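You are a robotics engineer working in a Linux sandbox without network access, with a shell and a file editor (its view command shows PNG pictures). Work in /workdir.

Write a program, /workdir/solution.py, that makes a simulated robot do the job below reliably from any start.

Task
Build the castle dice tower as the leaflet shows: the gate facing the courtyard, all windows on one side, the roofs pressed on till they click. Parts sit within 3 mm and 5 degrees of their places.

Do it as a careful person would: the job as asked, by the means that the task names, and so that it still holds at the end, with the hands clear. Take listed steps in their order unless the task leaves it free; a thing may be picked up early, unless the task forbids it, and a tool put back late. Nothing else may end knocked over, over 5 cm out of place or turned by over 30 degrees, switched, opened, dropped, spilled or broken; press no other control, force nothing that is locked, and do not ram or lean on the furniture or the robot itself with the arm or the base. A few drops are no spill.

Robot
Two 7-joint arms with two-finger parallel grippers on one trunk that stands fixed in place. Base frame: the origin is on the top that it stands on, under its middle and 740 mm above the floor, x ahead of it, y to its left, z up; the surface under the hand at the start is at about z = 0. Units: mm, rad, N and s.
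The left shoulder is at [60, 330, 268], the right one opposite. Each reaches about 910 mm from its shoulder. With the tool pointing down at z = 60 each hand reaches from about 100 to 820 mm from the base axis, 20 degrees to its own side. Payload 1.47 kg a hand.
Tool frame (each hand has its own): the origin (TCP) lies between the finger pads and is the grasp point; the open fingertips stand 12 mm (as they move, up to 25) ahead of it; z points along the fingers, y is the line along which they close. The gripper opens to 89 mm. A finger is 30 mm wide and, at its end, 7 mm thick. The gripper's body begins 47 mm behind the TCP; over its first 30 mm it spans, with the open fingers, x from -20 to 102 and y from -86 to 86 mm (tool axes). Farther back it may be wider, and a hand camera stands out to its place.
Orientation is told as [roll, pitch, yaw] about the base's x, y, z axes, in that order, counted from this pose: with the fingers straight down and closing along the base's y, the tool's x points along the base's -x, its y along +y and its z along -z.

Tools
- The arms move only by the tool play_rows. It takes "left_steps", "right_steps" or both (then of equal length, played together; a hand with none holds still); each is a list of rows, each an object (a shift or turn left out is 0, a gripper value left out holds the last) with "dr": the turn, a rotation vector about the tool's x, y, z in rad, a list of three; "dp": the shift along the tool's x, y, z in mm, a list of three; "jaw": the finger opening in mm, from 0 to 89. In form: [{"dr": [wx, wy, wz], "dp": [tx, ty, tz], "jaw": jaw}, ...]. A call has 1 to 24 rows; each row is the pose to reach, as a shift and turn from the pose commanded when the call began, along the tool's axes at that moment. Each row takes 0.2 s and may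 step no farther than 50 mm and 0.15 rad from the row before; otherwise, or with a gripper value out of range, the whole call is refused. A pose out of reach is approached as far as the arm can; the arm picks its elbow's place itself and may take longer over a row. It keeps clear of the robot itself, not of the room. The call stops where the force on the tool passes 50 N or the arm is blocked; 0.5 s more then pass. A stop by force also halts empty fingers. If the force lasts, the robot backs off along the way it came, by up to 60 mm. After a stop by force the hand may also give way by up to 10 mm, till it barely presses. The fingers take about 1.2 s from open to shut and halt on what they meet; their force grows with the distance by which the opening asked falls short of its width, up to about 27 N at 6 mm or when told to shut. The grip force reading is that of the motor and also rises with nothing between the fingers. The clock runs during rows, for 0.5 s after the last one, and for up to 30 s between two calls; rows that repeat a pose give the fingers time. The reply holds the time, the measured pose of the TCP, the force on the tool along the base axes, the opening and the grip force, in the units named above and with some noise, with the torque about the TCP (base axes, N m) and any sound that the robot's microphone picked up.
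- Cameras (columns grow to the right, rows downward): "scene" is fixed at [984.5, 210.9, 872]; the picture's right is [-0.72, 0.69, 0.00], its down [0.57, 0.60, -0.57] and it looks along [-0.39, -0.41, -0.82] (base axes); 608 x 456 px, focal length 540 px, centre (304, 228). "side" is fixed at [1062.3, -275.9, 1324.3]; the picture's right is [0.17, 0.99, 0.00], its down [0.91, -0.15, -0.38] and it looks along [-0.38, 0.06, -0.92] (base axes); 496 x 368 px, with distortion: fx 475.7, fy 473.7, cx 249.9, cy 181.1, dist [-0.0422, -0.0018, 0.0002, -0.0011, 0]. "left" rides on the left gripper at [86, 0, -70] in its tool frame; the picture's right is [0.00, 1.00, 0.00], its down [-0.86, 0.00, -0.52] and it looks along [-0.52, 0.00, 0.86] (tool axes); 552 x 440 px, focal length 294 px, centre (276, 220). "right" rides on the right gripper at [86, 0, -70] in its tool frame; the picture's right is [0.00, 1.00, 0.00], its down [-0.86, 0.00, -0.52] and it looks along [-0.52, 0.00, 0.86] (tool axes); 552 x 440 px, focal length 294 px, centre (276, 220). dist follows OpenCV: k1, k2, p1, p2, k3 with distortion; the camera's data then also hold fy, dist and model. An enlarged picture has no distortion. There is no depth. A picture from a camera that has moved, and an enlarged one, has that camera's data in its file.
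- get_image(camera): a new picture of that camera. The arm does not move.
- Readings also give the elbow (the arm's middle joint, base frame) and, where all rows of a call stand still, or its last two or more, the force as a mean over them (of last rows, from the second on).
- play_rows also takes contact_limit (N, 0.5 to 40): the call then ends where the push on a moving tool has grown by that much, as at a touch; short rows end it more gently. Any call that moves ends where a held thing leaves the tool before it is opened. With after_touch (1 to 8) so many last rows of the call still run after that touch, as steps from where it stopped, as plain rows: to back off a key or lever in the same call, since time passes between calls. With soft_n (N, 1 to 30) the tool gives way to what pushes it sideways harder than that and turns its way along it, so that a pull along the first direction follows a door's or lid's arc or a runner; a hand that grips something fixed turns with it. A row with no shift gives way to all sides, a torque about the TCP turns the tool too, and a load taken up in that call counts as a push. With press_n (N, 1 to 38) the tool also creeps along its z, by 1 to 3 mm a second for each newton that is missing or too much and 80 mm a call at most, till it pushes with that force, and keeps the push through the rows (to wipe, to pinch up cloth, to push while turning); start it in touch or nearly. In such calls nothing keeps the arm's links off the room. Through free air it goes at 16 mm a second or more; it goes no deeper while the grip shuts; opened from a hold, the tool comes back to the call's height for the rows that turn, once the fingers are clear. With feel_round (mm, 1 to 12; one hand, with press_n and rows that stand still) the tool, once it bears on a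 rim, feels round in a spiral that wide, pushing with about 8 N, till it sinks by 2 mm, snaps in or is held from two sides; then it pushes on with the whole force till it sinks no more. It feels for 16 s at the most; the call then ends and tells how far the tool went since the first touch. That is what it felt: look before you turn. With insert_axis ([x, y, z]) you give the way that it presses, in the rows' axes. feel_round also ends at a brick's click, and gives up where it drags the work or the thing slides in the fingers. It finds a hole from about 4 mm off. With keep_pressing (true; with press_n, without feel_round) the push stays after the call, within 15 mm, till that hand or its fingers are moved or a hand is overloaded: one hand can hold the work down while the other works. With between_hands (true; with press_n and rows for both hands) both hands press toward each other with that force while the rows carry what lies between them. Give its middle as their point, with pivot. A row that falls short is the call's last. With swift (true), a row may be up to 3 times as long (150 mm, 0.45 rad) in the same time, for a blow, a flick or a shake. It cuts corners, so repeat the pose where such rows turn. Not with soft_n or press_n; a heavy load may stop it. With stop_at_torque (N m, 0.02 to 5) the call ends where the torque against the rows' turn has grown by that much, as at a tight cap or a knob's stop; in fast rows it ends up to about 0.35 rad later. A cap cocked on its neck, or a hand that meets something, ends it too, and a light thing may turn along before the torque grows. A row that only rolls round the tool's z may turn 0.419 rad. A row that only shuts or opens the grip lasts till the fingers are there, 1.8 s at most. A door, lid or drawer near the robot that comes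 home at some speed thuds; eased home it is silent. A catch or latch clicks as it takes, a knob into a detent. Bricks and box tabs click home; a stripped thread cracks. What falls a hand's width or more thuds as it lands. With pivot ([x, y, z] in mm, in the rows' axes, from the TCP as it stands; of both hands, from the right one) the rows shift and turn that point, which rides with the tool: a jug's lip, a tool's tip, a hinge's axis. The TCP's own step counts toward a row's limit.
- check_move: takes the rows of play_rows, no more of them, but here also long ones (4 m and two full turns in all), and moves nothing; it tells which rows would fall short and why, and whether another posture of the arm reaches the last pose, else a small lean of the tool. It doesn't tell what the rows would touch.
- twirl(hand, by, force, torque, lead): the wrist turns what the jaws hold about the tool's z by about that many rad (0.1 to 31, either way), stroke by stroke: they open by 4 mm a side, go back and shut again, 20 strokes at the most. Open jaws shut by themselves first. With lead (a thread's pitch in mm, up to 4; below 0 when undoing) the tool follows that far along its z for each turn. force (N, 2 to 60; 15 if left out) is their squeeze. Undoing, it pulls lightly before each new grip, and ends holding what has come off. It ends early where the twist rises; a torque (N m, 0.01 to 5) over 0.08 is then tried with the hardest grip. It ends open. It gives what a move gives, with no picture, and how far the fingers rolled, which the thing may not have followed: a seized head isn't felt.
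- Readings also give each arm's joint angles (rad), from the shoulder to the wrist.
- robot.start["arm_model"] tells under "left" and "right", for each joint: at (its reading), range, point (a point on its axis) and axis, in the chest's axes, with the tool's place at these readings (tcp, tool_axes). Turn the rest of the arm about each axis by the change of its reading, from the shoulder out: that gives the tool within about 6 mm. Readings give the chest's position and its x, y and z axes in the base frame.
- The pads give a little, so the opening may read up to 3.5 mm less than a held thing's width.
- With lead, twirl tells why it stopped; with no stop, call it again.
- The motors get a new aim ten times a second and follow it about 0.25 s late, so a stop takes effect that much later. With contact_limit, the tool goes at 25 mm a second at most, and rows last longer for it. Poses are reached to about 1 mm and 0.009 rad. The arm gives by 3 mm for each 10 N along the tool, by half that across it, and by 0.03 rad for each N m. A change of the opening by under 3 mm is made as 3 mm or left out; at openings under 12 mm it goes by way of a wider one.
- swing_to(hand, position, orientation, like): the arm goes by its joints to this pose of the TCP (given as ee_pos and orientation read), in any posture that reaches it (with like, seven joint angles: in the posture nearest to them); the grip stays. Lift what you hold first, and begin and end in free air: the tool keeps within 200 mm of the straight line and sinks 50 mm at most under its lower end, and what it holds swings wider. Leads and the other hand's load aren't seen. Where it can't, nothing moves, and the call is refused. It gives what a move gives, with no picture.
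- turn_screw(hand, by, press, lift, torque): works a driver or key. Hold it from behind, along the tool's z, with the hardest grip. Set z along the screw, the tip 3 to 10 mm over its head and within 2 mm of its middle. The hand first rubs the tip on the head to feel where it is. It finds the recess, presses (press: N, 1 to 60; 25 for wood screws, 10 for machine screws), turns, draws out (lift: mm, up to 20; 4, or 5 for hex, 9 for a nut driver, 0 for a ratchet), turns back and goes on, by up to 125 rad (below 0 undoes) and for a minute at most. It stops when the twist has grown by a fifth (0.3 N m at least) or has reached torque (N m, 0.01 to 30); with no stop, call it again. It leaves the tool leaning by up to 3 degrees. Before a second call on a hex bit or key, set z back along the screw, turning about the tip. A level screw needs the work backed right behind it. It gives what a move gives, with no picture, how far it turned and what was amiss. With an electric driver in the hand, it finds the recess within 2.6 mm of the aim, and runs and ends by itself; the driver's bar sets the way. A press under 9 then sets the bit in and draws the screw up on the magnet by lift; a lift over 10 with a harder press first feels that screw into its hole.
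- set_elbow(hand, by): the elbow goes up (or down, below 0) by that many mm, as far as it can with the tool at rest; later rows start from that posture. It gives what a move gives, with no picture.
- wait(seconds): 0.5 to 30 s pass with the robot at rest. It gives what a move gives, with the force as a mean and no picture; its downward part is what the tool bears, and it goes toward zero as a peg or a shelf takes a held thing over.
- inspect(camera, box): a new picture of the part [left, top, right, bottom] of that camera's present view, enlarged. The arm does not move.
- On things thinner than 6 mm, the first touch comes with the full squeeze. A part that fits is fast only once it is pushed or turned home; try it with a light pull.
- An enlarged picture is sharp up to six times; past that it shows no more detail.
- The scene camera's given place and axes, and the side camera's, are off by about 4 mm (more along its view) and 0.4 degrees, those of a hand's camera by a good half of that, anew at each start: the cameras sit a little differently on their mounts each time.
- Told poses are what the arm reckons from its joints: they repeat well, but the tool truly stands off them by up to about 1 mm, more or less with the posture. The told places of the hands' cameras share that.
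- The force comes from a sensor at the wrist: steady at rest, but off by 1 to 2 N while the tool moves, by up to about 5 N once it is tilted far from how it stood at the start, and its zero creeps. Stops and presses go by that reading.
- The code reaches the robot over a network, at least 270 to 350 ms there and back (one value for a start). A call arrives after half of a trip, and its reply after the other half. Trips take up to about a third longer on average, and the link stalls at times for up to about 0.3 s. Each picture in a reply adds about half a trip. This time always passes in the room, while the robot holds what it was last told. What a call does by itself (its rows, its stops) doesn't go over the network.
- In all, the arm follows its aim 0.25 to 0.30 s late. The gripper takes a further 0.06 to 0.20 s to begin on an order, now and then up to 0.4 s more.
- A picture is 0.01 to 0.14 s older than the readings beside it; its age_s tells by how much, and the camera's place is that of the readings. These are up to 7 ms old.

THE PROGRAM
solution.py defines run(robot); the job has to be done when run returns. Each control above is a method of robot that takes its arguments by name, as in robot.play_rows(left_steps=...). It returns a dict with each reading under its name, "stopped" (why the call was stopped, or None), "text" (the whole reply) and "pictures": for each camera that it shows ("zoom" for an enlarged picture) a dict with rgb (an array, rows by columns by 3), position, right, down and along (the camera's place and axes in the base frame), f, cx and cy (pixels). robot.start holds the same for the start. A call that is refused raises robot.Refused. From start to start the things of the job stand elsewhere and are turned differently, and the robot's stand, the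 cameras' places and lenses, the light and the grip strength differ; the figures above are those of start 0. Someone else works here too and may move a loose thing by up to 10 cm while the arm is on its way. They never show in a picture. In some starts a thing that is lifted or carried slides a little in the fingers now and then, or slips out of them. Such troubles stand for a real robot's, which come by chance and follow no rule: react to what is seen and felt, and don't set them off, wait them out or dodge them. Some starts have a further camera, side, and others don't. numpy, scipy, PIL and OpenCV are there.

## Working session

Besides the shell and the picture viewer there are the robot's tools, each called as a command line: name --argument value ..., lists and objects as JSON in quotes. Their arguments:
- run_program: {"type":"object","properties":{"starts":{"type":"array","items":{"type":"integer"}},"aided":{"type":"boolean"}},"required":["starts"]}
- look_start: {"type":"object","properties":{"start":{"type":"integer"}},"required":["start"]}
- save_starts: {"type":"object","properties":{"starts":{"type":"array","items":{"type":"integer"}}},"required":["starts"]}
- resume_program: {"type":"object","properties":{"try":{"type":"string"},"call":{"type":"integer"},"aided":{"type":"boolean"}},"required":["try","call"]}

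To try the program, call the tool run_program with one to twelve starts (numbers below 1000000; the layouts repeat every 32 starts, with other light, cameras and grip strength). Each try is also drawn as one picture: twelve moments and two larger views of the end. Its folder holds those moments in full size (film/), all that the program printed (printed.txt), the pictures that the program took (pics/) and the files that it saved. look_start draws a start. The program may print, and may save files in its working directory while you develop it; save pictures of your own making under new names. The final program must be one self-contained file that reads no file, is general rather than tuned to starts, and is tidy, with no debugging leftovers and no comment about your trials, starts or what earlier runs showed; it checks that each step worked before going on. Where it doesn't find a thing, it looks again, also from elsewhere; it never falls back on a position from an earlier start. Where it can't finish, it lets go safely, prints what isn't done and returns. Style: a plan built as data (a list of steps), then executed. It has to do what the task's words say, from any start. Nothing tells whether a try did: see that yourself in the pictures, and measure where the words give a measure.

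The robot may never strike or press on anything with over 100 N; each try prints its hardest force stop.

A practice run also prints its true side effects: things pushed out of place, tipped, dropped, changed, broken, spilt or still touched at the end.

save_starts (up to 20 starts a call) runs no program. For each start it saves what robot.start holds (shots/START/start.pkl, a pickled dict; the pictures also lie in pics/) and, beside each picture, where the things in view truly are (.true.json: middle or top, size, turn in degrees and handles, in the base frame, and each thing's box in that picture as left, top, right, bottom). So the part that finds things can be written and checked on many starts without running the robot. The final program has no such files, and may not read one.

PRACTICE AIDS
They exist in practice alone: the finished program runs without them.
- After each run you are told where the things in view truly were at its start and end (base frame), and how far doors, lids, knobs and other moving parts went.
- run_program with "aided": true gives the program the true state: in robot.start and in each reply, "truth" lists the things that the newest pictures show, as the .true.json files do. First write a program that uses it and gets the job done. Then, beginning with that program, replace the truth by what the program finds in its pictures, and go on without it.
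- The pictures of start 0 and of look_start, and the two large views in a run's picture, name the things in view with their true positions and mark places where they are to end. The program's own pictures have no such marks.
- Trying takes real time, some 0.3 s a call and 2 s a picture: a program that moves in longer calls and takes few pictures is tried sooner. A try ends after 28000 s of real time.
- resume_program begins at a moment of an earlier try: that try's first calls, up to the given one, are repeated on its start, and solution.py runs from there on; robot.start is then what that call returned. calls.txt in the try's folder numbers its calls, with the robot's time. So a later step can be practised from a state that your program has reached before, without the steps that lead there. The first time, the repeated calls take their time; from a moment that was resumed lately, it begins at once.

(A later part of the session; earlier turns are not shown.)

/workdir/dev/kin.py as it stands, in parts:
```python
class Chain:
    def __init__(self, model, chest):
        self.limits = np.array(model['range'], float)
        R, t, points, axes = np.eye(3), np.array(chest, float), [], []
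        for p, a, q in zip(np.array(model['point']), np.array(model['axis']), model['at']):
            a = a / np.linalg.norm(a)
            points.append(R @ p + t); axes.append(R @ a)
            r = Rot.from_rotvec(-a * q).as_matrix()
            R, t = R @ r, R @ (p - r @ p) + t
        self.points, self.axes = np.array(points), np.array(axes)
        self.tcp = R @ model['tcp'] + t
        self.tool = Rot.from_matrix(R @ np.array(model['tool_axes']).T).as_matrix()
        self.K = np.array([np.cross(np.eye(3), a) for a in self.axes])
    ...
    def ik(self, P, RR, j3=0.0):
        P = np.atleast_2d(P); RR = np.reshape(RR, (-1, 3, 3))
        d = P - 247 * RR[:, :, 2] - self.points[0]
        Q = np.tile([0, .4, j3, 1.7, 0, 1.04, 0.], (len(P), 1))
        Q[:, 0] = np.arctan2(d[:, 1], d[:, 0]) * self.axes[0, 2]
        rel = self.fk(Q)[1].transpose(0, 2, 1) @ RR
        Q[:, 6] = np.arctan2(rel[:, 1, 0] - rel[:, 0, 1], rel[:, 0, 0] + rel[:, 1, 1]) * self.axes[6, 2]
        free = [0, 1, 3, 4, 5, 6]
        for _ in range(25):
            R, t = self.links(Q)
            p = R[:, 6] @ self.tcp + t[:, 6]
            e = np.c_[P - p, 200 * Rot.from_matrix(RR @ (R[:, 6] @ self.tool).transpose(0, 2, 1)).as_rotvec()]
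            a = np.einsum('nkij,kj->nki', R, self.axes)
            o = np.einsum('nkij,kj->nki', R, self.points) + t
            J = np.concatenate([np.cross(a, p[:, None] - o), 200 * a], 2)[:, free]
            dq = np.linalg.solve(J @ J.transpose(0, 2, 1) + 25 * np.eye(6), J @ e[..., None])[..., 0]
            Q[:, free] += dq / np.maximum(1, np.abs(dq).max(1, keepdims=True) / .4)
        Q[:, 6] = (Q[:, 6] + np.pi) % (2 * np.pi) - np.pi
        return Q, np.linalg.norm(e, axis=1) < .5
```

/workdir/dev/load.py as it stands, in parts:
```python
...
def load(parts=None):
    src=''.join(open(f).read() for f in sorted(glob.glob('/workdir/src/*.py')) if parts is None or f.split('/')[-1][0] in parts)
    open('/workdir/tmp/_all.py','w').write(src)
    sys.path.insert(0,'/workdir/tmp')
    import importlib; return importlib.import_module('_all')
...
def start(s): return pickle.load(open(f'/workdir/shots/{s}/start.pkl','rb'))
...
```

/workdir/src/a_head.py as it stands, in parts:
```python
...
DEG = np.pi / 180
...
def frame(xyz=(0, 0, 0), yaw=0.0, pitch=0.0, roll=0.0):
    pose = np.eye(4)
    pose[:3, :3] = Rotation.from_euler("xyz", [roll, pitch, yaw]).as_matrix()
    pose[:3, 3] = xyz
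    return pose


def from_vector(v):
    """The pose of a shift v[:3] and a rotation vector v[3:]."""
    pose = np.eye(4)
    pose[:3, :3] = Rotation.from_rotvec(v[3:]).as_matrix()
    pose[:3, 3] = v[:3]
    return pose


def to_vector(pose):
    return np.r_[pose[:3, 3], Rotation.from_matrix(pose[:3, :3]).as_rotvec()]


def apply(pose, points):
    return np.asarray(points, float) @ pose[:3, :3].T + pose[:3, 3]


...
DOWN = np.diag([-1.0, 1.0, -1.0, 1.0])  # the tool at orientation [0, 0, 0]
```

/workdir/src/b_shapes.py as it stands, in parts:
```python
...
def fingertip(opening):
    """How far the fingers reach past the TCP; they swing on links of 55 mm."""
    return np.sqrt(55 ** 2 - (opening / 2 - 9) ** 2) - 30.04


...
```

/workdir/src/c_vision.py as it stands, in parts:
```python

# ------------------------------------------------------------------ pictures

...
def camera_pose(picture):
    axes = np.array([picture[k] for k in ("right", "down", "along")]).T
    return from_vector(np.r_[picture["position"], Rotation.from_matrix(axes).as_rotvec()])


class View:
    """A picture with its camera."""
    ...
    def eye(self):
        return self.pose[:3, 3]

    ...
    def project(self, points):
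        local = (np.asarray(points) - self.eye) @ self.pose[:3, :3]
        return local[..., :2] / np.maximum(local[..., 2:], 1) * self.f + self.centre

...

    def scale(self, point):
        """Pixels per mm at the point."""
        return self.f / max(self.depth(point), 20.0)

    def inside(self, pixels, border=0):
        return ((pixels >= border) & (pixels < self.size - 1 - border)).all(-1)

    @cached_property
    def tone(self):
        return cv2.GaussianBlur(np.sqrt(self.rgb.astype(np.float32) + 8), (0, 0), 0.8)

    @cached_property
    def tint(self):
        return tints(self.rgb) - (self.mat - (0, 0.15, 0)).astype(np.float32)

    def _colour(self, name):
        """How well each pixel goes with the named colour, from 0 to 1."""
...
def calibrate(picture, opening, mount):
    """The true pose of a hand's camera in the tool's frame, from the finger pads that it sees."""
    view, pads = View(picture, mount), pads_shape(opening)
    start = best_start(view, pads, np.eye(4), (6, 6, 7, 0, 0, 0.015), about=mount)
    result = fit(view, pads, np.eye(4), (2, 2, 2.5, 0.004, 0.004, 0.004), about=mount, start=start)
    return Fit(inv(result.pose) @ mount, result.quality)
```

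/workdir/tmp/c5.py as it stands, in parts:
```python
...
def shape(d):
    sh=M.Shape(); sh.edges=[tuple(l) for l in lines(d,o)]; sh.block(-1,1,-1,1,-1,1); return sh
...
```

View /workdir/tmp/m0.png

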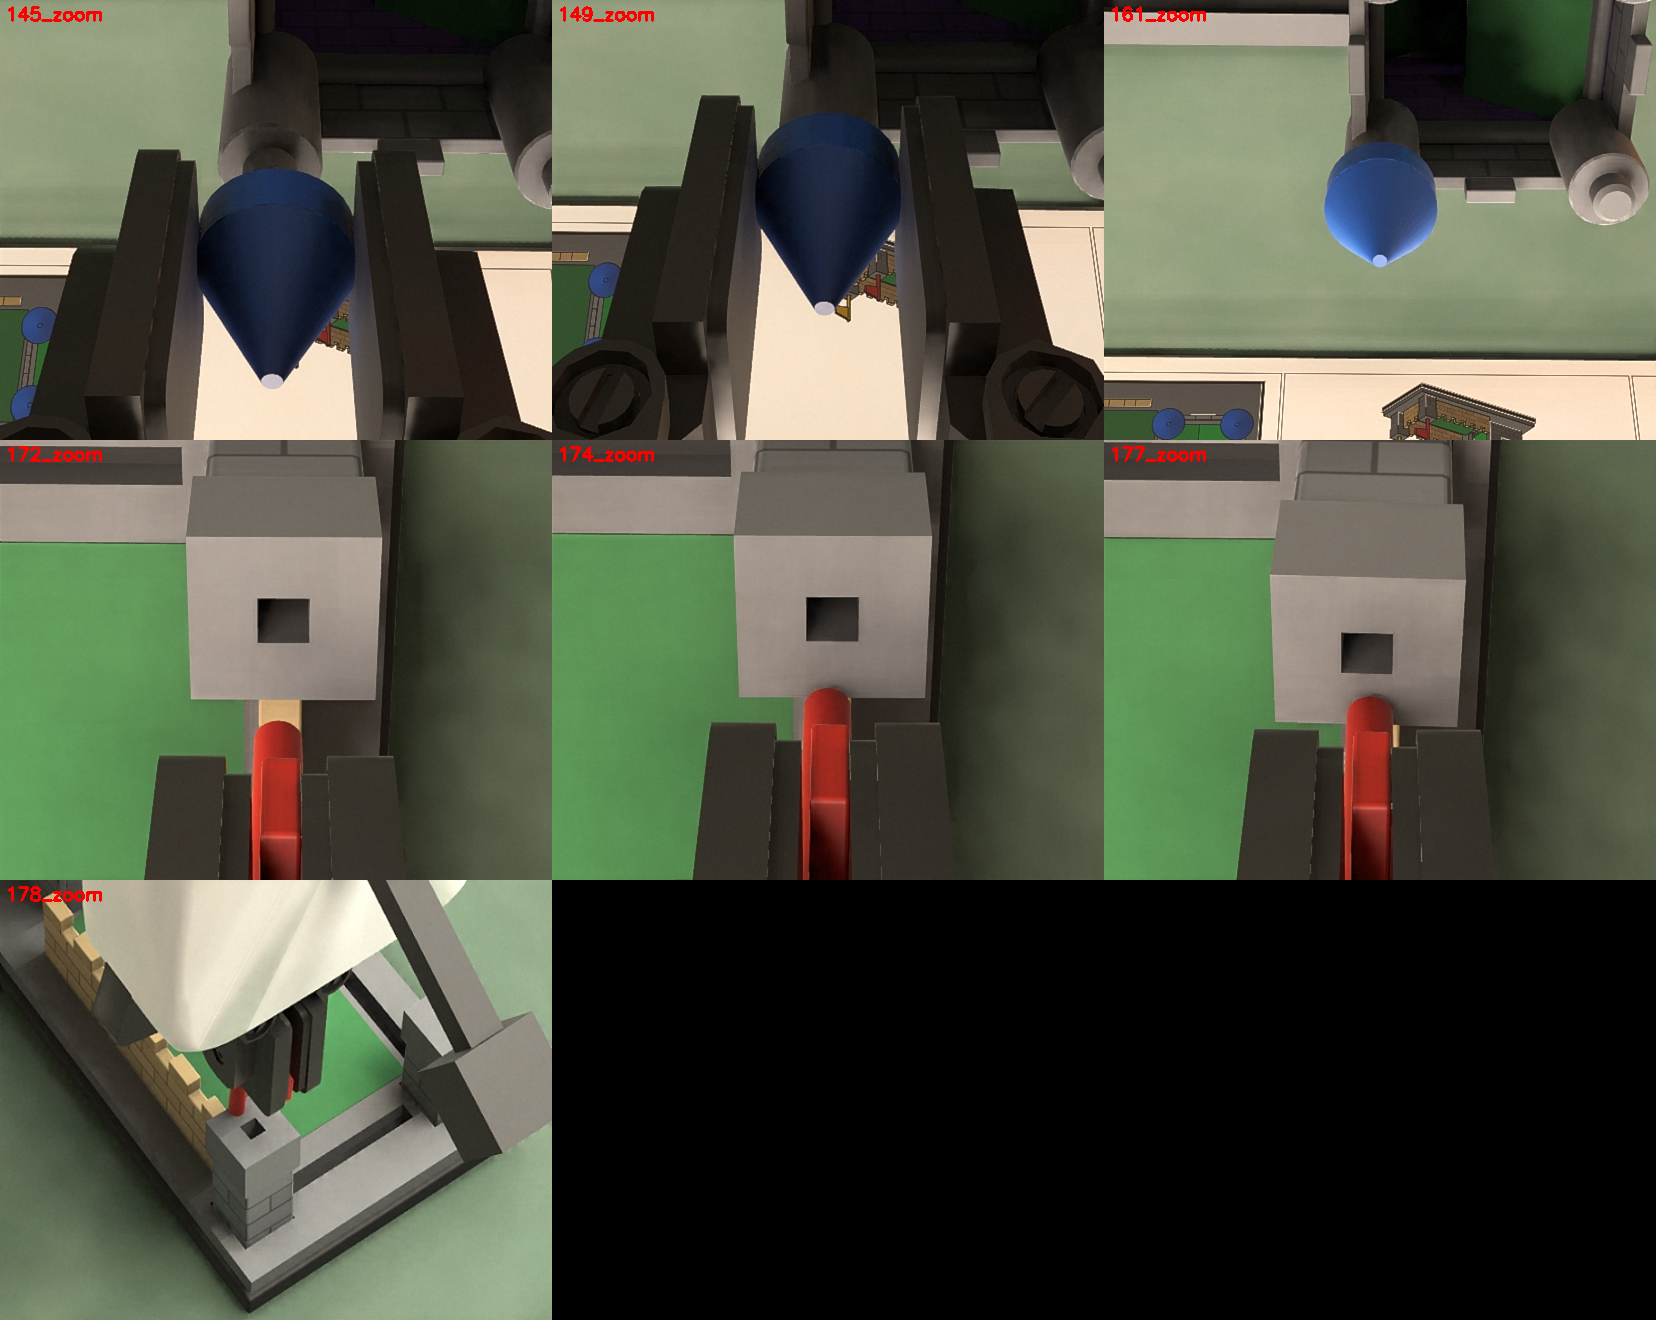

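```bash
cd /workdir && cat tmp/e1.py; cut -c1-200 runs/009_start0/printed.txt | head -70; sed -n '/^def run/,$p' runs/011_start0/solution.py | tail -42; cut -c1-420 runs/011_start0/printed.txt | head -30
```

```text
def H(h): return rz(np.radians(h))@np.diag([1.,-1,-1])
def tip(o): return 12+np.sqrt(55**2-(o/2-9)**2)-42.04
def run(robot):
    a=A(robot); T=robot.start['truth']
    g=lambda n:[t for t in T if n in t['name']]
    c=g('courtyard')[0]; cy=c['yaw']; C=np.array(c['centre'][:2]+[0])
    def at(x,y): return C+rz(np.radians(cy))@[x,y,0]
    def move(h,src,hs,width,height,depth,dst,hd,zrim,off=(0,0),press=10,feel=3,zt=160):
        src=np.array(src[:2]+[0.]); z=4+height-depth+tip(width)
        a.swing(h,src+[0,0,z+60],H(hs))
        a.go(h,src+[0,0,z+60],H(hs),jaw=min(89,width+18))
        a.go(h,src+[0,0,z],H(hs))
        a.r=robot.play_rows(**{h+'_steps':[dict(jaw=0)]}); print(a.r['text'])
        a.go(h,src+[0,0,z+zrim+50],H(hs))
        dst=dst+[off[0],off[1],0]
        a.swing(h,dst+[0,0,z-4+zrim+50],H(hd))
        a.go(h,dst+[0,0,z-4+zrim+3],H(hd))
        a.r=robot.play_rows(**{h+'_steps':[dict(dp=[0,0,0])]*2},press_n=press,feel_round=feel); print('FEEL',a.r['text'])
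        p,R=pose(a.r,h); print('RESULT',p-dst-[0,0,z-4+zrim])
        a.r=robot.play_rows(**{h+'_steps':[dict(jaw=min(89,width+14))]})
        a.go(h,p+[0,0,70],R)
    a.swing('left',[300,400,300],H(90))
    P=sorted(g('pillar'),key=lambda t:t['centre'][1])
    move('right',P[0]['centre'],0,20,44,14,at(81,-36),cy-90,14,(1,-1))
    move('right',P[1]['centre'],0,20,44,14,at(81,36),cy-90,14,(0,0))
    L=sorted(g('long'),key=lambda t:t['centre'][0])
    move('right',L[0]['centre'],90,4.5,34,16,at(19,-36),cy,14,(1,1))
    G=g('gatehouse')[0]
    move('right',G['centre'],G['yaw']-90,56,60,18,at(-64,0),cy-90,14,(1,-1))
    G=g('beige')[0]
    move('right',G['centre'],G['yaw']-90,56,48,18,at(-64,0),cy-90,68,(1,1))
    a.zoom('scene',at(0,0)+[0,0,40],150)
swing left [300 400 300] [ True] [-0.28 -0.81  0.    2.49  0.    1.46  1.29] err [-0.2  0.5  0.3] [-0.002  -0.002   0.0008] None 5.2 [-0.291, -0.808, 0.002, 2.491, 0.003, 1.457, 1.281]
swing right [465.   0. 119.] [ True] [0.68 0.3  0.   1.99 0.   0.85 0.68] err [ 0.3   0.2  -0.15] [-0.002   0.     -0.0016] None 9.8 [0.689, 0.304, -0.005, 1.983, 0.0, 0.857, 0.686]
go right [465.   0. 119.] err [-0.5   0.2  -0.05] [-0.002   0.     -0.0004] None [] 11.3 [0.689, 0.302, -0.005, 1.984, 0.0, 0.857, 0.684]
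go right [465.   0.  59.] err [-0.5  -0.6   0.05] [-0.002  -0.      0.0004] None [] 12.7 [0.686, 0.408, -0.002, 2.028, 0.0, 0.705, 0.684]
t: 14.4
left_ee_pos: [299.9, 400.4, 300.4]
left_orientation: [0.002, -0.002, -1.572]
left_wrist_force: [0.1, 0.1, 0.0]
left_mean force: [0.03, 0.14, -0.1]
left_moment: [-0.01, 0.01, 0.0]
left_opening: 88.9
left_gripper_force: 0.0
left_joint angles: [-0.29, -0.808, 0.002, 2.491, 0.003, 1.457, 1.281]
left_elbow: [-107.9, 279.7, 509.0]
right_ee_pos: [465.2, -0.9, 59.3]
right_orientation: [-0.002, 0.003, -3.142]
right_wrist_force: [0.3, -0.4, 0.3]
right_mean force: [0.26, -0.27, 0.14]
right_moment: [0.02, 0.02, 0.0]
right_opening: 20.2
right_gripper_force: 27.2
right_joint angles: [0.684, 0.407, -0.002, 2.03, 0.0, 0.703, 0.682]
right_elbow: [187.1, -226.2, 516.1]
right joints allow a turn about the tool's z of: [2.967, -4.363]
chest position: [0.0, 0.1, 268.1]
chest axes: [[1.0, 0.0, 0.0], [0.0, 1.0, 0.0], [0.0, 0.0, 1.0]]
go right [465.   0. 123.] err [ 0.2  -0.   -0.05] [0.004  0.007  0.0004] None [] 15.8 [0.677, 0.297, 0.003, 1.979, 0.007, 0.867, 0.677]
swing right [ 605.2 -129.6  119. ] [ True] [0.35 0.48 0.   1.72 0.   0.94 0.51] err [-0.13  0.23 -0.55] [-0.0027  0.0024  0.0055] None 17.2 [0.353, 0.482, 0.0, 1.714, -0.003, 0.948, 0.506]
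go right [ 605.2 -129.6   72. ] err [ 0.57 -0.47  1.65] [ 0.0049 -0.0008 -0.0035] None [] 18.4 [0.349, 0.55, 0.002, 1.751, 0.005, 0.84, 0.508]
FEEL t: 30.9
left_ee_pos: [300.3, 400.1, 300.3]
left_orientation: [0.002, -0.002, -1.572]
left_wrist_force: [-0.1, 0.0, 0.2]
left_mean force: [-0.06, 0.01, 0.13]
left_moment: [0.0, -0.02, 0.0]
left_opening: 88.9
left_gripper_force: 0.1
left_joint angles: [-0.29, -0.806, 0.003, 2.491, 0.005, 1.457, 1.281]
left_elbow: [-107.9, 279.7, 509.0]
right_ee_pos: [601.5, -138.3, 63.2]
right_orientation: [-0.019, 0.019, 2.993]
right_wrist_force: [5.3, 5.5, 5.7]
right_mean force: [-0.18, -0.08, 7.02]
right_moment: [0.2, -0.25, -0.06]
right_opening: 20.2
right_gripper_force: 27.3
right_joint angles: [0.333, 0.532, 0.005, 1.819, 0.007, 0.763, 0.48]
right_elbow: [242.9, -265.9, 493.9]
right joints allow a turn about the tool's z of: [3.142, -4.189]
the right tool went since the first touch: [-3.9, -8.8, -0.2]
chest position: [0.0, 0.1, 268.1]
chest axes: [[1.0, 0.0, 0.0001], [0.0, 1.0, 0.0], [-0.0001, 0.0, 1.0]]
RESULT [-3.72797193 -8.67111485 -5.75090834]
go right [ 601.5 -138.3  133.2] err [-4.4 -3.4 -7.6] [-0.0187  0.017  -0.0003] None [] 34.0 [0.339, 0.431, 0.0, 1.772, -0.003, 0.934, 0.49]
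swing right [465.  55. 119.] [ True] [0.76 0.41 0.   1.82 0.   0.91 0.76] err [ 0.4  -0.7   0.25] [ 0.      0.     -0.0036] None 36.4 [0.75, 0.41, 0.009, 1.824, -0.005, 0.908, 0.764]
go right [465.  55. 119.] err [-0.4   0.1   0.45] [0.     0.     0.0066] None [] 38.8 [0.75, 0.41, 0.01, 1.824, -0.005, 0.908, 0.759]
go right [465.  55.  59.] err [ 0.2   0.6  -0.05] [-0.     -0.002  -0.0016] None [] 40.1 [0.75, 0.511, 0.012, 1.861, -0.009, 0.768, 0.77]
t: 41.8
left_ee_pos: [300.2, 400.2, 300.3]
left_orientation: [0.002, -0.002, -1.572]
left_wrist_force: [-0.3, 0.1, -0.1]
left_mean force: [-0.21, 0.12, -0.08]
left_moment: [-0.01, -0.05, 0.0]
left_opening: 88.9
left_gripper_force: 0.1
left_joint angles: [-0.29, -0.806, 0.003, 2.491, 0.003, 1.457, 1.281]
left_elbow: [-107.9, 279.7, 509.0]
right_ee_pos: [464.7, 55.2, 58.4]
right_orientation: [0.0, 0.0, 3.14]
right_wrist_force: [-0.1, 0.2, -0.3]
    print(list(robot.start.keys()))
    robot.start.setdefault('arm_model',MODEL)
    def show(tag):
        TT=robot.get_image(camera='scene')['truth']
        print(tag,[(t['name'][:8],t['centre'],t['yaw'],t['tilt'],t['foot_top_z']) for t in TT if any(k in t['name'] for k in('crown','roof','penn','pillar'))])
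        return TT
    def pick(src,hs,width,z):
        src=np.array(src[:2]+[0.])
        a.swing(h,src+[0,0,z+60],H(hs))
        go(src+[0,0,z+60],H(hs),jaw=min(89,width+18))
        go(src+[0,0,z],H(hs))
        play([dict(jaw=0)])
        go(src+[0,0,z+180],H(hs))
    C=np.array([556,-203,0.]); cy=81
    at=lambda x,y,z: C+rz(np.radians(cy))@[x,y,z]
    z=4+2+25
    pick([533,5],0,21,z); show('after crown')
    R0=H(cy-90); ref=at(-42,22,146+33.4+z-4)
    a.swing(h,ref+[0,0,45],R0); go(ref+[0,0,14],R0); go(ref+[0,0,14],R0); say('above',ref,R0)
    a.zoom(h,at(-42,22,190),30)
    play(rows(ref+[0,0,-3],R0,16,0),contact_limit=2); say('touch',ref,R0)
    play(rows(ref+[0,0,-6],R0,12,0),contact_limit=6); say('6N',ref,R0)
    a.zoom(h,at(-42,22,190),30)
    play([dict(jaw=31)]); say('open',ref,R0)
    go(ref+[0,0,32],R0); play([dict(jaw=0)]); say('shut',ref,R0); show('roof set')
    ref2=ref+[0,0,24]
    for F in (2,8,12,16,20,25,30):
        play(rows(ref2+[0,0,-16],R0,16,0),contact_limit=F); say('%dN'%F,ref2,R0)
        if 'heard' in a.r['text']: break
    go(ref+[0,0,70],R0)
    play([dict(jaw=89)]); a.zoom(h,at(-42,22,190),40)
    z=4+36+25; pick([465,125],90,4.5,z); show('roof pressed')
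    R0=H(cy); ref=at(81,-36,52+z-4)
    a.swing(h,ref+[0,0,45],R0); go(ref+[0,0,6],R0); go(ref+[0,0,6],R0); say('above',ref,R0)
    a.zoom(h,at(81,-36,58),22)
    play(rows(ref+[0,0,-18],R0,16,0),contact_limit=2); say('touch',ref,R0)
    a.zoom(h,at(81,-36,58),22)
    if (pose(a.r,h)[0]-ref)[2]>-2:
        play([dict(dp=[0,0,0])]*2,press_n=4,feel_round=3); say('feel',ref,R0)
    a.zoom(h,at(81,-36,58),22)
    a.zoom('scene',at(81,-36,58),60)
    a.save()
['stopped', 'text', 't', 'left_ee_pos', 'left_orientation', 'left_wrist_force', 'left_mean force', 'left_moment', 'left_opening', 'left_gripper_force', 'left_joint angles', 'left_elbow', 'right_ee_pos', 'right_orientation', 'right_wrist_force', 'right_mean force', 'right_moment', 'right_opening', 'right_gripper_force', 'right_joint angles', 'right_elbow', "right joints allow a turn about the tool's z of", 'chest posi
swing right [533.   5.  91.] [ True] [0.62 0.52 0.   1.75 0.   0.88 0.62] err [0.  0.1 0.2] [-0.005   0.003  -0.0016] None 210.7 [0.618, 0.52, 0.0, 1.738, -0.002, 0.888, 0.62]
after crown [('battleme', [546.0, -265.0, 166.0], 81.0, 0, [146.0, 186.0]), ('corner p', [605.0, -129.0, 30.0], 81.0, 0, [8.0, 52.0]), ('red penn', [465.0, 126.0, 30.0], 90.0, 2, [3.0, 56.0]), ('corner p', [533.0, -118.0, 30.0], 81.0, 0, [8.0, 52.0]), ('yellow p', [465.0, 191.0, 30.0], 90.0, 2, [3.0, 56.0]), ('blue tur', [534.0, 6.0, 197.0], 90.0, 1, [184.0, 210.0]), ('blue tur', [511.0, 48.0, 11.0], -99.0, 117, [-6.
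swing right [ 527.7 -241.   251.4] [ True] [ 0.19  0.01  0.    1.97 -0.    1.17  0.35] err [ 0.3   0.64 -0.3 ] [ 0.0026 -0.0024 -0.0005] None 221.0 [0.34, 0.007, -0.152, 1.967, 0.003, 1.166, 0.342]
   above t 224.8 d [ 0.1  -0.06 14.  ] rot [ 0.15 -0.14 -0.03] F [-0.2, 0.1, -0.1] [-0.1, 0.07, -0.04] M [-0.02, -0.03, 0.01] 20.9 []
   touch t 228.1 d [0.6  0.64 5.6 ] rot [ 0.15 -0.14 -0.03] F [-0.2, 0.0, 0.1] None M [0.0, -0.02, 0.01] 20.9 ["stopped in row 11 (right hand): the force on the tool changed by as much as was asked; the commanded pose now lies on the row's line, as far along as the tool got"]
   6N t 230.9 d [-0.1  -0.26  1.8 ] rot [ 0.37 -0.23  0.03] F [-0.3, -0.1, 1.0] None M [0.0, 0.0, 0.01] 20.9 ["stopped in row 9 (right hand): the force on the tool changed by as much as was asked; the commanded pose now lies on the row's line, as far along as the tool got"]
   open t 232.9 d [-0.   -0.16  1.8 ] rot [-0.11  0.02 -0.03] F [-0.1, 0.2, 0.0] [-0.08, 0.15, 0.2] M [-0.04, -0.01, 0.0] 31.3 []
   shut t 236.1 d [-0.3  -0.16 31.8 ] rot [ 0.    0.   -0.03] F [-0.1, 0.1, -0.2] [-0.09, 0.1, -0.17] M [-0.01, -0.01, 0.0] 0.0 []
roof set [('battleme', [546.0, -266.0, 166.0], 82.0, 0, [146.0, 186.0]), ('corner p', [605.0, -129.0, 30.0], 81.0, 0, [8.0, 52.0]), ('red penn', [465.0, 126.0, 30.0], 90.0, 2, [3.0, 56.0]), ('corner p', [533.0, -118.0, 30.0], 81.0, 0, [8.0, 52.0]), ('yellow p', [465.0, 191.0, 30.0], 90.0, 2, [3.0, 56.0]), ('blue tur', [528.0, -241.0, 195.0], 81.0, 0, [182.0, 208.0]), ('blue tur', [511.0, 48.0, 11.0], -99.0, 117, [-6.
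   2N t 238.6 d [-0.4  -0.16  1.4 ] rot [-0.11  0.02 -0.03] F [0.2, 0.4, 0.9] None M [-0.05, 0.02, 0.01] 0.0 ["stopped in row 6 (right hand): the force on the tool changed by as much as was asked; the commanded pose now lies on the row's line, as far along as the tool got"]
   8N t 240.9 d [ 0.3  -0.36  1.4 ] rot [ 0.07 -0.3   0.09] F [-0.7, 0.3, 2.0] None M [0.0, 0.0, 0.01] 0.0 ["stopped in row 7 (right hand): the force on the tool changed by as much as was asked; the commanded pose now lies on the row's line, as far along as the tool got"]
   12N t 243.8 d [1.   0.24 1.3 ] rot [ 0.24 -0.33  0.09] F [-0.7, 0.1, 3.6] None M [-0.04, 0.04, 0.0] 0.0 ["stopped in row 10 (right hand): the force on the tool changed by as much as was asked; the commanded pose now lies on the row's line, as far along as the tool got"]
   16N t 247.5 d [ 0.9   0.34 -0.1 ] rot [-0.25  0.27  0.2 ] F [-0.9, 0.4, 3.7] None M [-0.06, 0.07, 0.01] 0.0 ['heard: snap', "stopped in row 14 (right hand): the force on the tool changed by as much as was asked; the commanded pose now lies on the row's line, as far along as the tool got"]
swing right [465. 125. 125.] [ True] [ 0.84  0.57  0.    1.56  0.    1.01 -0.73] err [ 0.4 -0.7 -0.4] [-0.002   0.     -0.0022] None 255.3 [0.819, 0.567, 0.03, 1.562, -0.019, 1.014, -0.716]
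roof pressed [('battleme', [546.0, -266.0, 166.0], 81.0, 0, [146.0, 186.0]), ('corner p', [605.0, -129.0, 30.0], 81.0, 0, [8.0, 52.0]), ('red penn', [466.0, 124.0, 210.0], 89.0, 2, [183.0, 236.0]), ('corner p', [533.0, -118.0, 30.0], 81.0, 0, [8.0, 52.0]), ('yellow p', [465.0, 190.0, 30.0], 90.0, 3, [3.0, 56.0]), ('blue tur', [528.0, -241.0, 193.0], 80.0, 0, [180.0, 206.0]), ('blue tur', [511.0, 48.0, 11.0], -99.0, 1
swing right [ 604.2 -128.6  158. ] [ True] [ 0.35  0.43  0.    1.67  0.    1.04 -1.06] err [-0.13  0.63  0.5 ] [0.0006 0.004  0.0019] None 266.1 [0.34, 0.433, 0.017, 1.667, -0.007, 1.044, -1.056]
   above t 269.3 d [-0.13 -0.37  6.5 ] rot [0.   0.   0.11] F [-0.2, 0.1, -0.1] [-0.06, 0.12, 0.04] M [-0.02, -0.03, 0.01] 4.7 []
   touch t 271.9 d [-0.23 -0.67  0.2 ] rot [0.   0.   0.11] F [-0.3, 0.3, 0.6] None M [-0.04, -0.05, 0.01] 4.7 ["stopped in row 6 (right hand): the force on the tool changed by as much as was asked; the commanded pose now lies on the row's line, as far along as the tool got"]
   feel t 289.9 d [-1.43 -1.67  0.4 ] rot [ 0.1  -0.07  0.22] F [0.7, -0.2, 4.4] [-0.3, -0.07, 4.14] M [-0.11, -0.04, 0.01] 4.7 ['the right tool went since the first touch: [-1.8, -0.9, -0.1]']
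```

```bash
cd /workdir && cat > src/d_arm.py <<'EOF'


# ------------------------------------------------------------------ arms

TURN_STEP = 0.5 * DEG  # rows take effect in steps of this angle and of 1 mm
MOUNT = frame((86, 0, -70.5), pitch=-31.15 * DEG) @ frame(yaw=np.pi / 2)  # a hand's camera in the tool's frame


def chain_of_balls(start, end, radius):
    """Rows [x, y, z, radius] of balls that fill a rod."""
    count = int(norm(np.subtract(end, start)) / radius) + 2
    return np.c_[np.linspace(start, end, count), np.full(count, radius)]


def carried(poses, balls):
    """The balls as each of the poses carries them."""
    centres = balls[:, :3] @ poses[:, :3, :3].transpose(0, 2, 1) + poses[:, None, :3, 3]
    return np.dstack([centres, np.broadcast_to(balls[:, 3], centres.shape[:2])])


@lru_cache(None)
def hand_balls(opening):
    """Balls in the tool's frame that fill the gripper and its camera."""
    y, tip = opening / 2, fingertip(opening)
    half = [(x, y + 3.5, tip - back, 3.5) for x in np.linspace(-12.5, 12.5, 6) for back in np.arange(3.5, 40, 5)]
    half += [(x, y + out, tip, 0) for x in (-16, 16) for out in (0, 7)]
    half += [(x, y + 8.5, tip - back, 5.5) for x in (-5, 5) for back in (17.5, 25, 33, 41)]
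    half += [(x, y + out, tip - back, 13) for x in (-6, 6) for out, back in ((13, 50), (28, 60))]
    half += [(0, y / 2 + 32, -64, 19), (0, 24, -72, 27), (0, 14, -102, 40)]
    body = [(0, 0, -72, 27), (0, 0, -140, 42), (-45, 0, -100, 23), (93, 0, -81, 25), (65, 0, -112, 20)]
    return np.r_[half, np.array(half) * (1, -1, 1, 1), body]


class Chain:
    """The joints of one arm; works on many postures at once."""

    def __init__(self, model, chest):
        self.limits = np.array(model["range"], float)
        undo, points, axes = chest, [], []
        for point, axis, reading in zip(model["point"], model["axis"], model["at"]):
            axis = np.array(axis) / norm(axis)
            points.append(apply(undo, point))
            axes.append(undo[:3, :3] @ axis)
            undo = undo @ frame(point) @ from_vector(np.r_[0, 0, 0, -reading * axis]) @ inv(frame(point))
        self.points, self.axes = np.array(points), np.array(axes)
        self.home = undo @ axes_pose(model["tcp"], model["tool_axes"])
        self.twists = np.zeros((7, 4, 4))
        self.twists[:, :3, :3] = [np.cross(np.eye(3), axis) for axis in axes]
        self.twists[:, :3, 3] = np.cross(points, axes)
        forearm = points[4] + axes[4] * ((points[3] - points[4]) @ axes[4])
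        self.balls = [(1, chain_of_balls((points[0] + points[2]) / 2, points[2], 75)),
                      (3, chain_of_balls(points[3], forearm, 62)),
                      (4, chain_of_balls(forearm, points[4], 55)),
                      (5, chain_of_balls(points[5], points[6] + 97 * axes[6], 55)),
                      (5, chain_of_balls(points[6] + 97 * axes[6], points[6], 45))]

    def links(self, joints):
        angles = np.atleast_2d(joints)[..., None, None]
        links = np.eye(4) + np.sin(angles) * self.twists + (1 - np.cos(angles)) * (self.twists @ self.twists)
        for k in range(1, 7):
            links[:, k] = links[:, k - 1] @ links[:, k]
        return links

    def tools(self, joints):
        return self.links(joints)[:, 6] @ self.home

    def body(self, joints):
        links = self.links(joints)
        return np.concatenate([carried(links[:, k], balls) for k, balls in self.balls], axis=1)

    def solve(self, tools, seed=None):
        """Elbow-up postures for these poses of the tool, and which of them are usable."""
        def turn_left(now):
            return Rotation.from_matrix(tools[:, :3, :3] @ now[:, :3, :3].transpose(0, 2, 1)).as_rotvec()

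        joints = np.tile([0, 0.4, 0, 1.7, 0, 1.04, 0] if seed is None else seed, (len(tools), 1)).astype(float)
        if seed is None:
            wrist = tools[:, :3, 3] - 247 * tools[:, :3, 2] - self.points[0]
            joints[:, 0] = np.arctan2(wrist[:, 1], wrist[:, 0]) * self.axes[0, 2]
            left = self.tools(joints)[:, :3, :3].transpose(0, 2, 1) @ tools[:, :3, :3]
            joints[:, 6] = -np.arctan2(left[:, 1, 0] - left[:, 0, 1], left[:, 0, 0] + left[:, 1, 1])
        free = [0, 1, 3, 4, 5, 6]
        for _ in range(20):
            links = self.links(joints)
            now = links[:, 6] @ self.home
            error = np.c_[tools[:, :3, 3] - now[:, :3, 3], 200 * turn_left(now)]
            if np.abs(error).max() < 0.05:
                break
            axes = np.einsum("nkij,kj->nki", links[..., :3, :3], self.axes)
            points = np.einsum("nkij,kj->nki", links[..., :3, :3], self.points) + links[..., :3, 3]
            gain = np.dstack([np.cross(axes, now[:, None, :3, 3] - points), 200 * axes])[:, free]
            step = np.linalg.solve(gain @ gain.transpose(0, 2, 1) + 25 * np.eye(6), gain @ error[..., None])[..., 0]
            joints[:, free] += step / np.maximum(1, np.abs(step).max(1, keepdims=True) / 0.4)
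        if seed is None:
            joints[:, 6] = (joints[:, 6] + np.pi) % (2 * np.pi) - np.pi
        usable = ((joints > self.limits[:, 0] + 0.2) & (joints < self.limits[:, 1] - 0.2)).all(1)
        return joints, usable & (norm(error, axis=1) < 0.5) & (joints[:, 3] > 0.75) & (np.abs(joints[:, 5]) > 0.25)


class Arm:
    """One arm with its gripper and camera. Both arms share the dict of the newest readings."""

    def __init__(self, robot, side, readings):
        self.robot, self.side, self.readings = robot, side, readings
        self.chain = Chain(robot.start["arm_model"][side], axes_pose(readings["chest position"], readings["chest axes"]))
        picture = robot.start["pictures"][side]
        mount = calibrate(picture, self.opening, MOUNT)
        self.mount = mount.pose if mount.quality > 0.6 else inv(self.tool) @ camera_pose(picture)
        self.lens = View(picture, self.tool @ self.mount)
        self.rest = frame((330, np.sign(self.chain.points[0, 1]) * 500, 330), np.pi) @ DOWN
        self.settled = True

    @property
    def tool(self):
        return frame(self.readings[f"{self.side}_ee_pos"], *self.readings[f"{self.side}_orientation"][::-1]) @ DOWN

    @property
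    def joints(self):
        return np.array(self.readings[f"{self.side}_joint angles"], float)

    @property
    def opening(self):
        return self.readings[f"{self.side}_opening"]

    def note(self, reply):
        self.readings.update(reply)
        self.settled = False
        return reply

    def play(self, rows, **options):
        return self.note(self.robot.play_rows(**{f"{self.side}_steps": rows}, **options))

    def jaw(self, opening):
        self.play([{"jaw": float(np.clip(opening, 0, 89))}])

    def glide(self, goal, pace=35.0, point=(0, 0, 0), jaw=None, **options):
        """Goes straight to the goal at `pace` mm a row; `point`, in the tool's frame, arrives most exactly."""
        move = inv(self.tool) @ goal
        wanted = to_vector(move)[3:]
        turns = (np.round(wanted / TURN_STEP) + list(product((-1, 0, 1), (-1, 0, 1), (0,)))) * TURN_STEP
        shifts = apply(move, point) - Rotation.from_rotvec(turns).apply(np.array(point, float))
        best = np.argmin(norm(shifts - np.round(shifts), axis=1) ** 2 + (30 * norm(turns - wanted, axis=1)) ** 2)
        shift, turn = np.round(shifts[best]), turns[best]
        count = int(np.clip(np.ceil(max(norm(shift) / pace, norm(turn) / 0.13)), 1, 22))
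        shares = np.minimum(np.arange(1, count + 3) / count, 1)
        rows = [{"dp": (share * shift).tolist(), "dr": (share * turn).tolist()} for share in shares]
        if jaw is not None:
            rows[0]["jaw"] = float(np.clip(jaw, 0, 89))
        return self.play(rows, **options)

    def swing(self, goal, joints):
        orientation = Rotation.from_matrix((goal @ DOWN)[:3, :3]).as_euler("xyz")
        return self.note(self.robot.swing_to(hand=self.side, position=goal[:3, 3].tolist(),
                                             orientation=orientation.tolist(), like=joints.tolist()))

    def look(self, points=None):
        """A picture from the hand's camera at rest, enlarged round the points."""
        if not self.settled:
            self.note(self.robot.wait(seconds=0.5))
            self.settled = True
        self.lens.pose = self.tool @ self.mount
        if points is None:
            picture = self.robot.get_image(camera=self.side)["pictures"][self.side]
        else:
            picture = self.robot.inspect(camera=self.side, box=self.lens.box_round(points))["pictures"]["zoom"]
        return View(picture, self.lens.pose, self.lens.mat)
EOF
python3 - <<'EOF'
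import re
p='/workdir/src/a_head.py'; s=open(p).read()
s=s.replace('''def to_vector(pose):''','''def axes_pose(position, axes):
    """The pose with these x, y and z axes."""
    return from_vector(np.r_[position, Rotation.from_matrix(np.transpose(axes)).as_rotvec()])


def to_vector(pose):''')
open(p,'w').write(s)
p='/workdir/src/c_vision.py'; s=open(p).read()
s=s.replace('''    axes = np.array([picture[k] for k in ("right", "down", "along")]).T
    return from_vector(np.r_[picture["position"], Rotation.from_matrix(axes).as_rotvec()])
''','''    return axes_pose(picture["position"], [picture[k] for k in ("right", "down", "along")])
''')
s=s.replace('''    @cached_property
    def tone(self):''','''    def box_round(self, points):
        """The part of the picture that holds the points, a sixth of the whole at least."""
        pixels = np.clip(self.project(points), 0, self.size)
        low, high = pixels.min(0), pixels.max(0)
        half = self.size / 2 * np.clip(((high - low) / self.size).max(), 1 / 6, 1)
        middle = np.clip((low + high) / 2, half, self.size - half)
        return [int(v) for v in np.round(np.r_[middle - half, middle + half])]

    @cached_property
    def tone(self):''')
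open(p,'w').write(s)
EOF
cat > tmp/k1.py <<'EOF'
import sys; sys.path.insert(0,'dev')
from load import *
M=load('abcd'); globals().update({k:v for k,v in vars(M).items() if not k.startswith('__')})
np.set_printoptions(precision=2,suppress=True,linewidth=200)
print(MOUNT)
class R: pass
for s in (0,1,3,21):
    r=R(); r.start=start(s); rd=dict(r.start)
    for h in('left','right'):
        a=Arm(r,h,rd); print(h,a.chain.axes[[0,4,6]].ravel(),to_vector(inv(a.tool)@a.chain.tools(a.joints)[0]), to_vector(inv(a.mount)@inv(a.tool)@camera_pose(r.start['pictures'][h])),a.lens.mat)
        T=np.array([frame((500,-200,100),y)@DOWN for y in np.arange(-3,3.1,1)]+[a.rest])
        t=time.time(); q,ok=a.chain.solve(T); 
    print(q,ok,time.time()-t, a.chain.body(q).shape)
print(a.chain.points,a.chain.home)
EOF
python3 tmp/k1.py
```

```text
[[  0.    -0.86  -0.52  86.  ]
 [  1.     0.     0.     0.  ]
 [  0.    -0.52   0.86 -70.5 ]
 [  0.     0.     0.     1.  ]]
left [ 0.  0. -1. -0.  0. -1.  0. -0. -1.] [-0.    0.08  0.12 -0.   -0.    0.  ] [-1.95 -1.34 -6.43 -0.   -0.   -0.  ] [0.02 0.17 4.95]
right [ 0.  0.  1.  0. -0.  1. -0. -0.  1.] [ 0.42  0.49 -0.58 -0.    0.   -0.  ] [-0.76  0.03  1.57 -0.    0.    0.  ] [0.08 0.16 4.71]
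[[ 0.29  0.15  0.    2.26  0.    0.73  0.15]
 [ 0.29  0.15  0.    2.26  0.    0.73 -0.85]
 [ 0.29  0.15  0.    2.26  0.    0.73 -1.85]
 [ 0.29  0.15  0.    2.26  0.    0.73 -2.85]
 [ 0.29  0.15  0.    2.26  0.    0.73  2.43]
 [ 0.29  0.15  0.    2.26  0.    0.73  1.43]
 [ 0.29  0.15  0.    2.26  0.    0.73  0.43]
 [-0.56 -0.54  0.    2.25 -0.    1.44 -0.56]] [ True  True  True False  True  True  True  True] 0.001743316650390625 (8, 23, 4)
left [ 0.  0. -1. -0.  0. -1. -0.  0. -1.] [ 0.31 -0.02 -0.16  0.    0.    0.  ] [ 0.11 -1.55  3.31 -0.   -0.   -0.  ] [0.03 0.17 4.81]
right [ 0.  0.  1.  0. -0.  1.  0. -0.  1.] [-0.17  0.22 -0.4  -0.   -0.   -0.  ] [-1.02 -0.08 -3.92 -0.    0.    0.  ] [0.01 0.14 4.85]
[[ 0.29  0.15  0.    2.26  0.    0.73  0.15]
 [ 0.29  0.15  0.    2.26  0.    0.73 -0.85]
 [ 0.29  0.15  0.    2.26  0.    0.73 -1.85]
 [ 0.29  0.15  0.    2.26  0.    0.73 -2.85]
 [ 0.29  0.15  0.    2.26  0.    0.73  2.43]
 [ 0.29  0.15  0.    2.26  0.    0.73  1.43]
 [ 0.29  0.15  0.    2.26  0.    0.73  0.43]
 [-0.56 -0.54  0.    2.25 -0.    1.44 -0.56]] [ True  True  True False  True  True  True  True] 0.0017075538635253906 (8, 23, 4)
left [ 0.  0. -1. -0.  0. -1.  0. -0. -1.] [-0.28  0.15 -0.42  0.   -0.   -0.  ] [-2.32  0.45 -7.86 -0.   -0.    0.  ] [-0.07  0.16  4.93]
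right [ 0.  0.  1.  0. -0.  1. -0. -0.  1.] [ 0.63  0.57 -0.   -0.    0.   -0.  ] [-1.75 -2.23 -0.29  0.   -0.    0.  ] [-0.04  0.16  4.64]
[[ 0.29  0.15  0.    2.26  0.    0.73  0.15]
 [ 0.29  0.15  0.    2.26  0.    0.73 -0.85]
 [ 0.29  0.15  0.    2.26  0.    0.73 -1.85]
 [ 0.29  0.15  0.    2.26  0.    0.73 -2.85]
 [ 0.29  0.15  0.    2.26  0.    0.73  2.43]
 [ 0.29  0.15  0.    2.26  0.    0.73  1.43]
 [ 0.29  0.15  0.    2.26  0.    0.73  0.43]
 [-0.56 -0.54  0.    2.25  0.    1.44 -0.56]] [ True  True  True False  True  True  True  True] 0.0016965866088867188 (8, 23, 4)
left [ 0.  0. -1. -0.  0. -1. -0.  0. -1.] [ 0.43  0.52  0.19  0.    0.   -0.  ] [ 1.93 -0.55 -0.89 -0.   -0.    0.  ] [-0.02  0.15  4.8 ]
right [ 0.  0.  1. -0. -0.  1. -0. -0.  1.] [ 0.01 -0.26  0.18  0.    0.    0.  ] [-0.88 -0.2  -8.41 -0.   -0.   -0.  ] [0.   0.14 4.76]
[[ 0.29  0.15  0.    2.26  0.    0.73  0.15]
 [ 0.29  0.15  0.    2.26  0.    0.73 -0.85]
 [ 0.29  0.15  0.    2.26  0.    0.73 -1.85]
 [ 0.29  0.15  0.    2.26  0.    0.73 -2.85]
 [ 0.29  0.15  0.    2.26  0.    0.73  2.43]
 [ 0.29  0.15  0.    2.26  0.    0.73  1.43]
 [ 0.29  0.15  0.    2.26  0.    0.73  0.43]
 [-0.56 -0.54  0.    2.25  0.    1.44 -0.56]] [ True  True  True False  True  True  True  True] 0.0017168521881103516 (8, 23, 4)
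[[  59.77 -329.92  268.1 ]
 [  59.77 -329.92  268.1 ]
 [  59.75 -329.93  561.13]
 [ 112.25 -329.9   561.09]
 [  34.66 -329.9   903.59]
 [  34.66 -329.9   903.59]
 [ -41.35 -329.82 1000.58]] [[  -1.     -0.     -0.    -41.39]
 [   0.     -1.     -0.   -329.85]
 [  -0.     -0.      1.   1150.38]
 [   0.      0.      0.      1.  ]]
```

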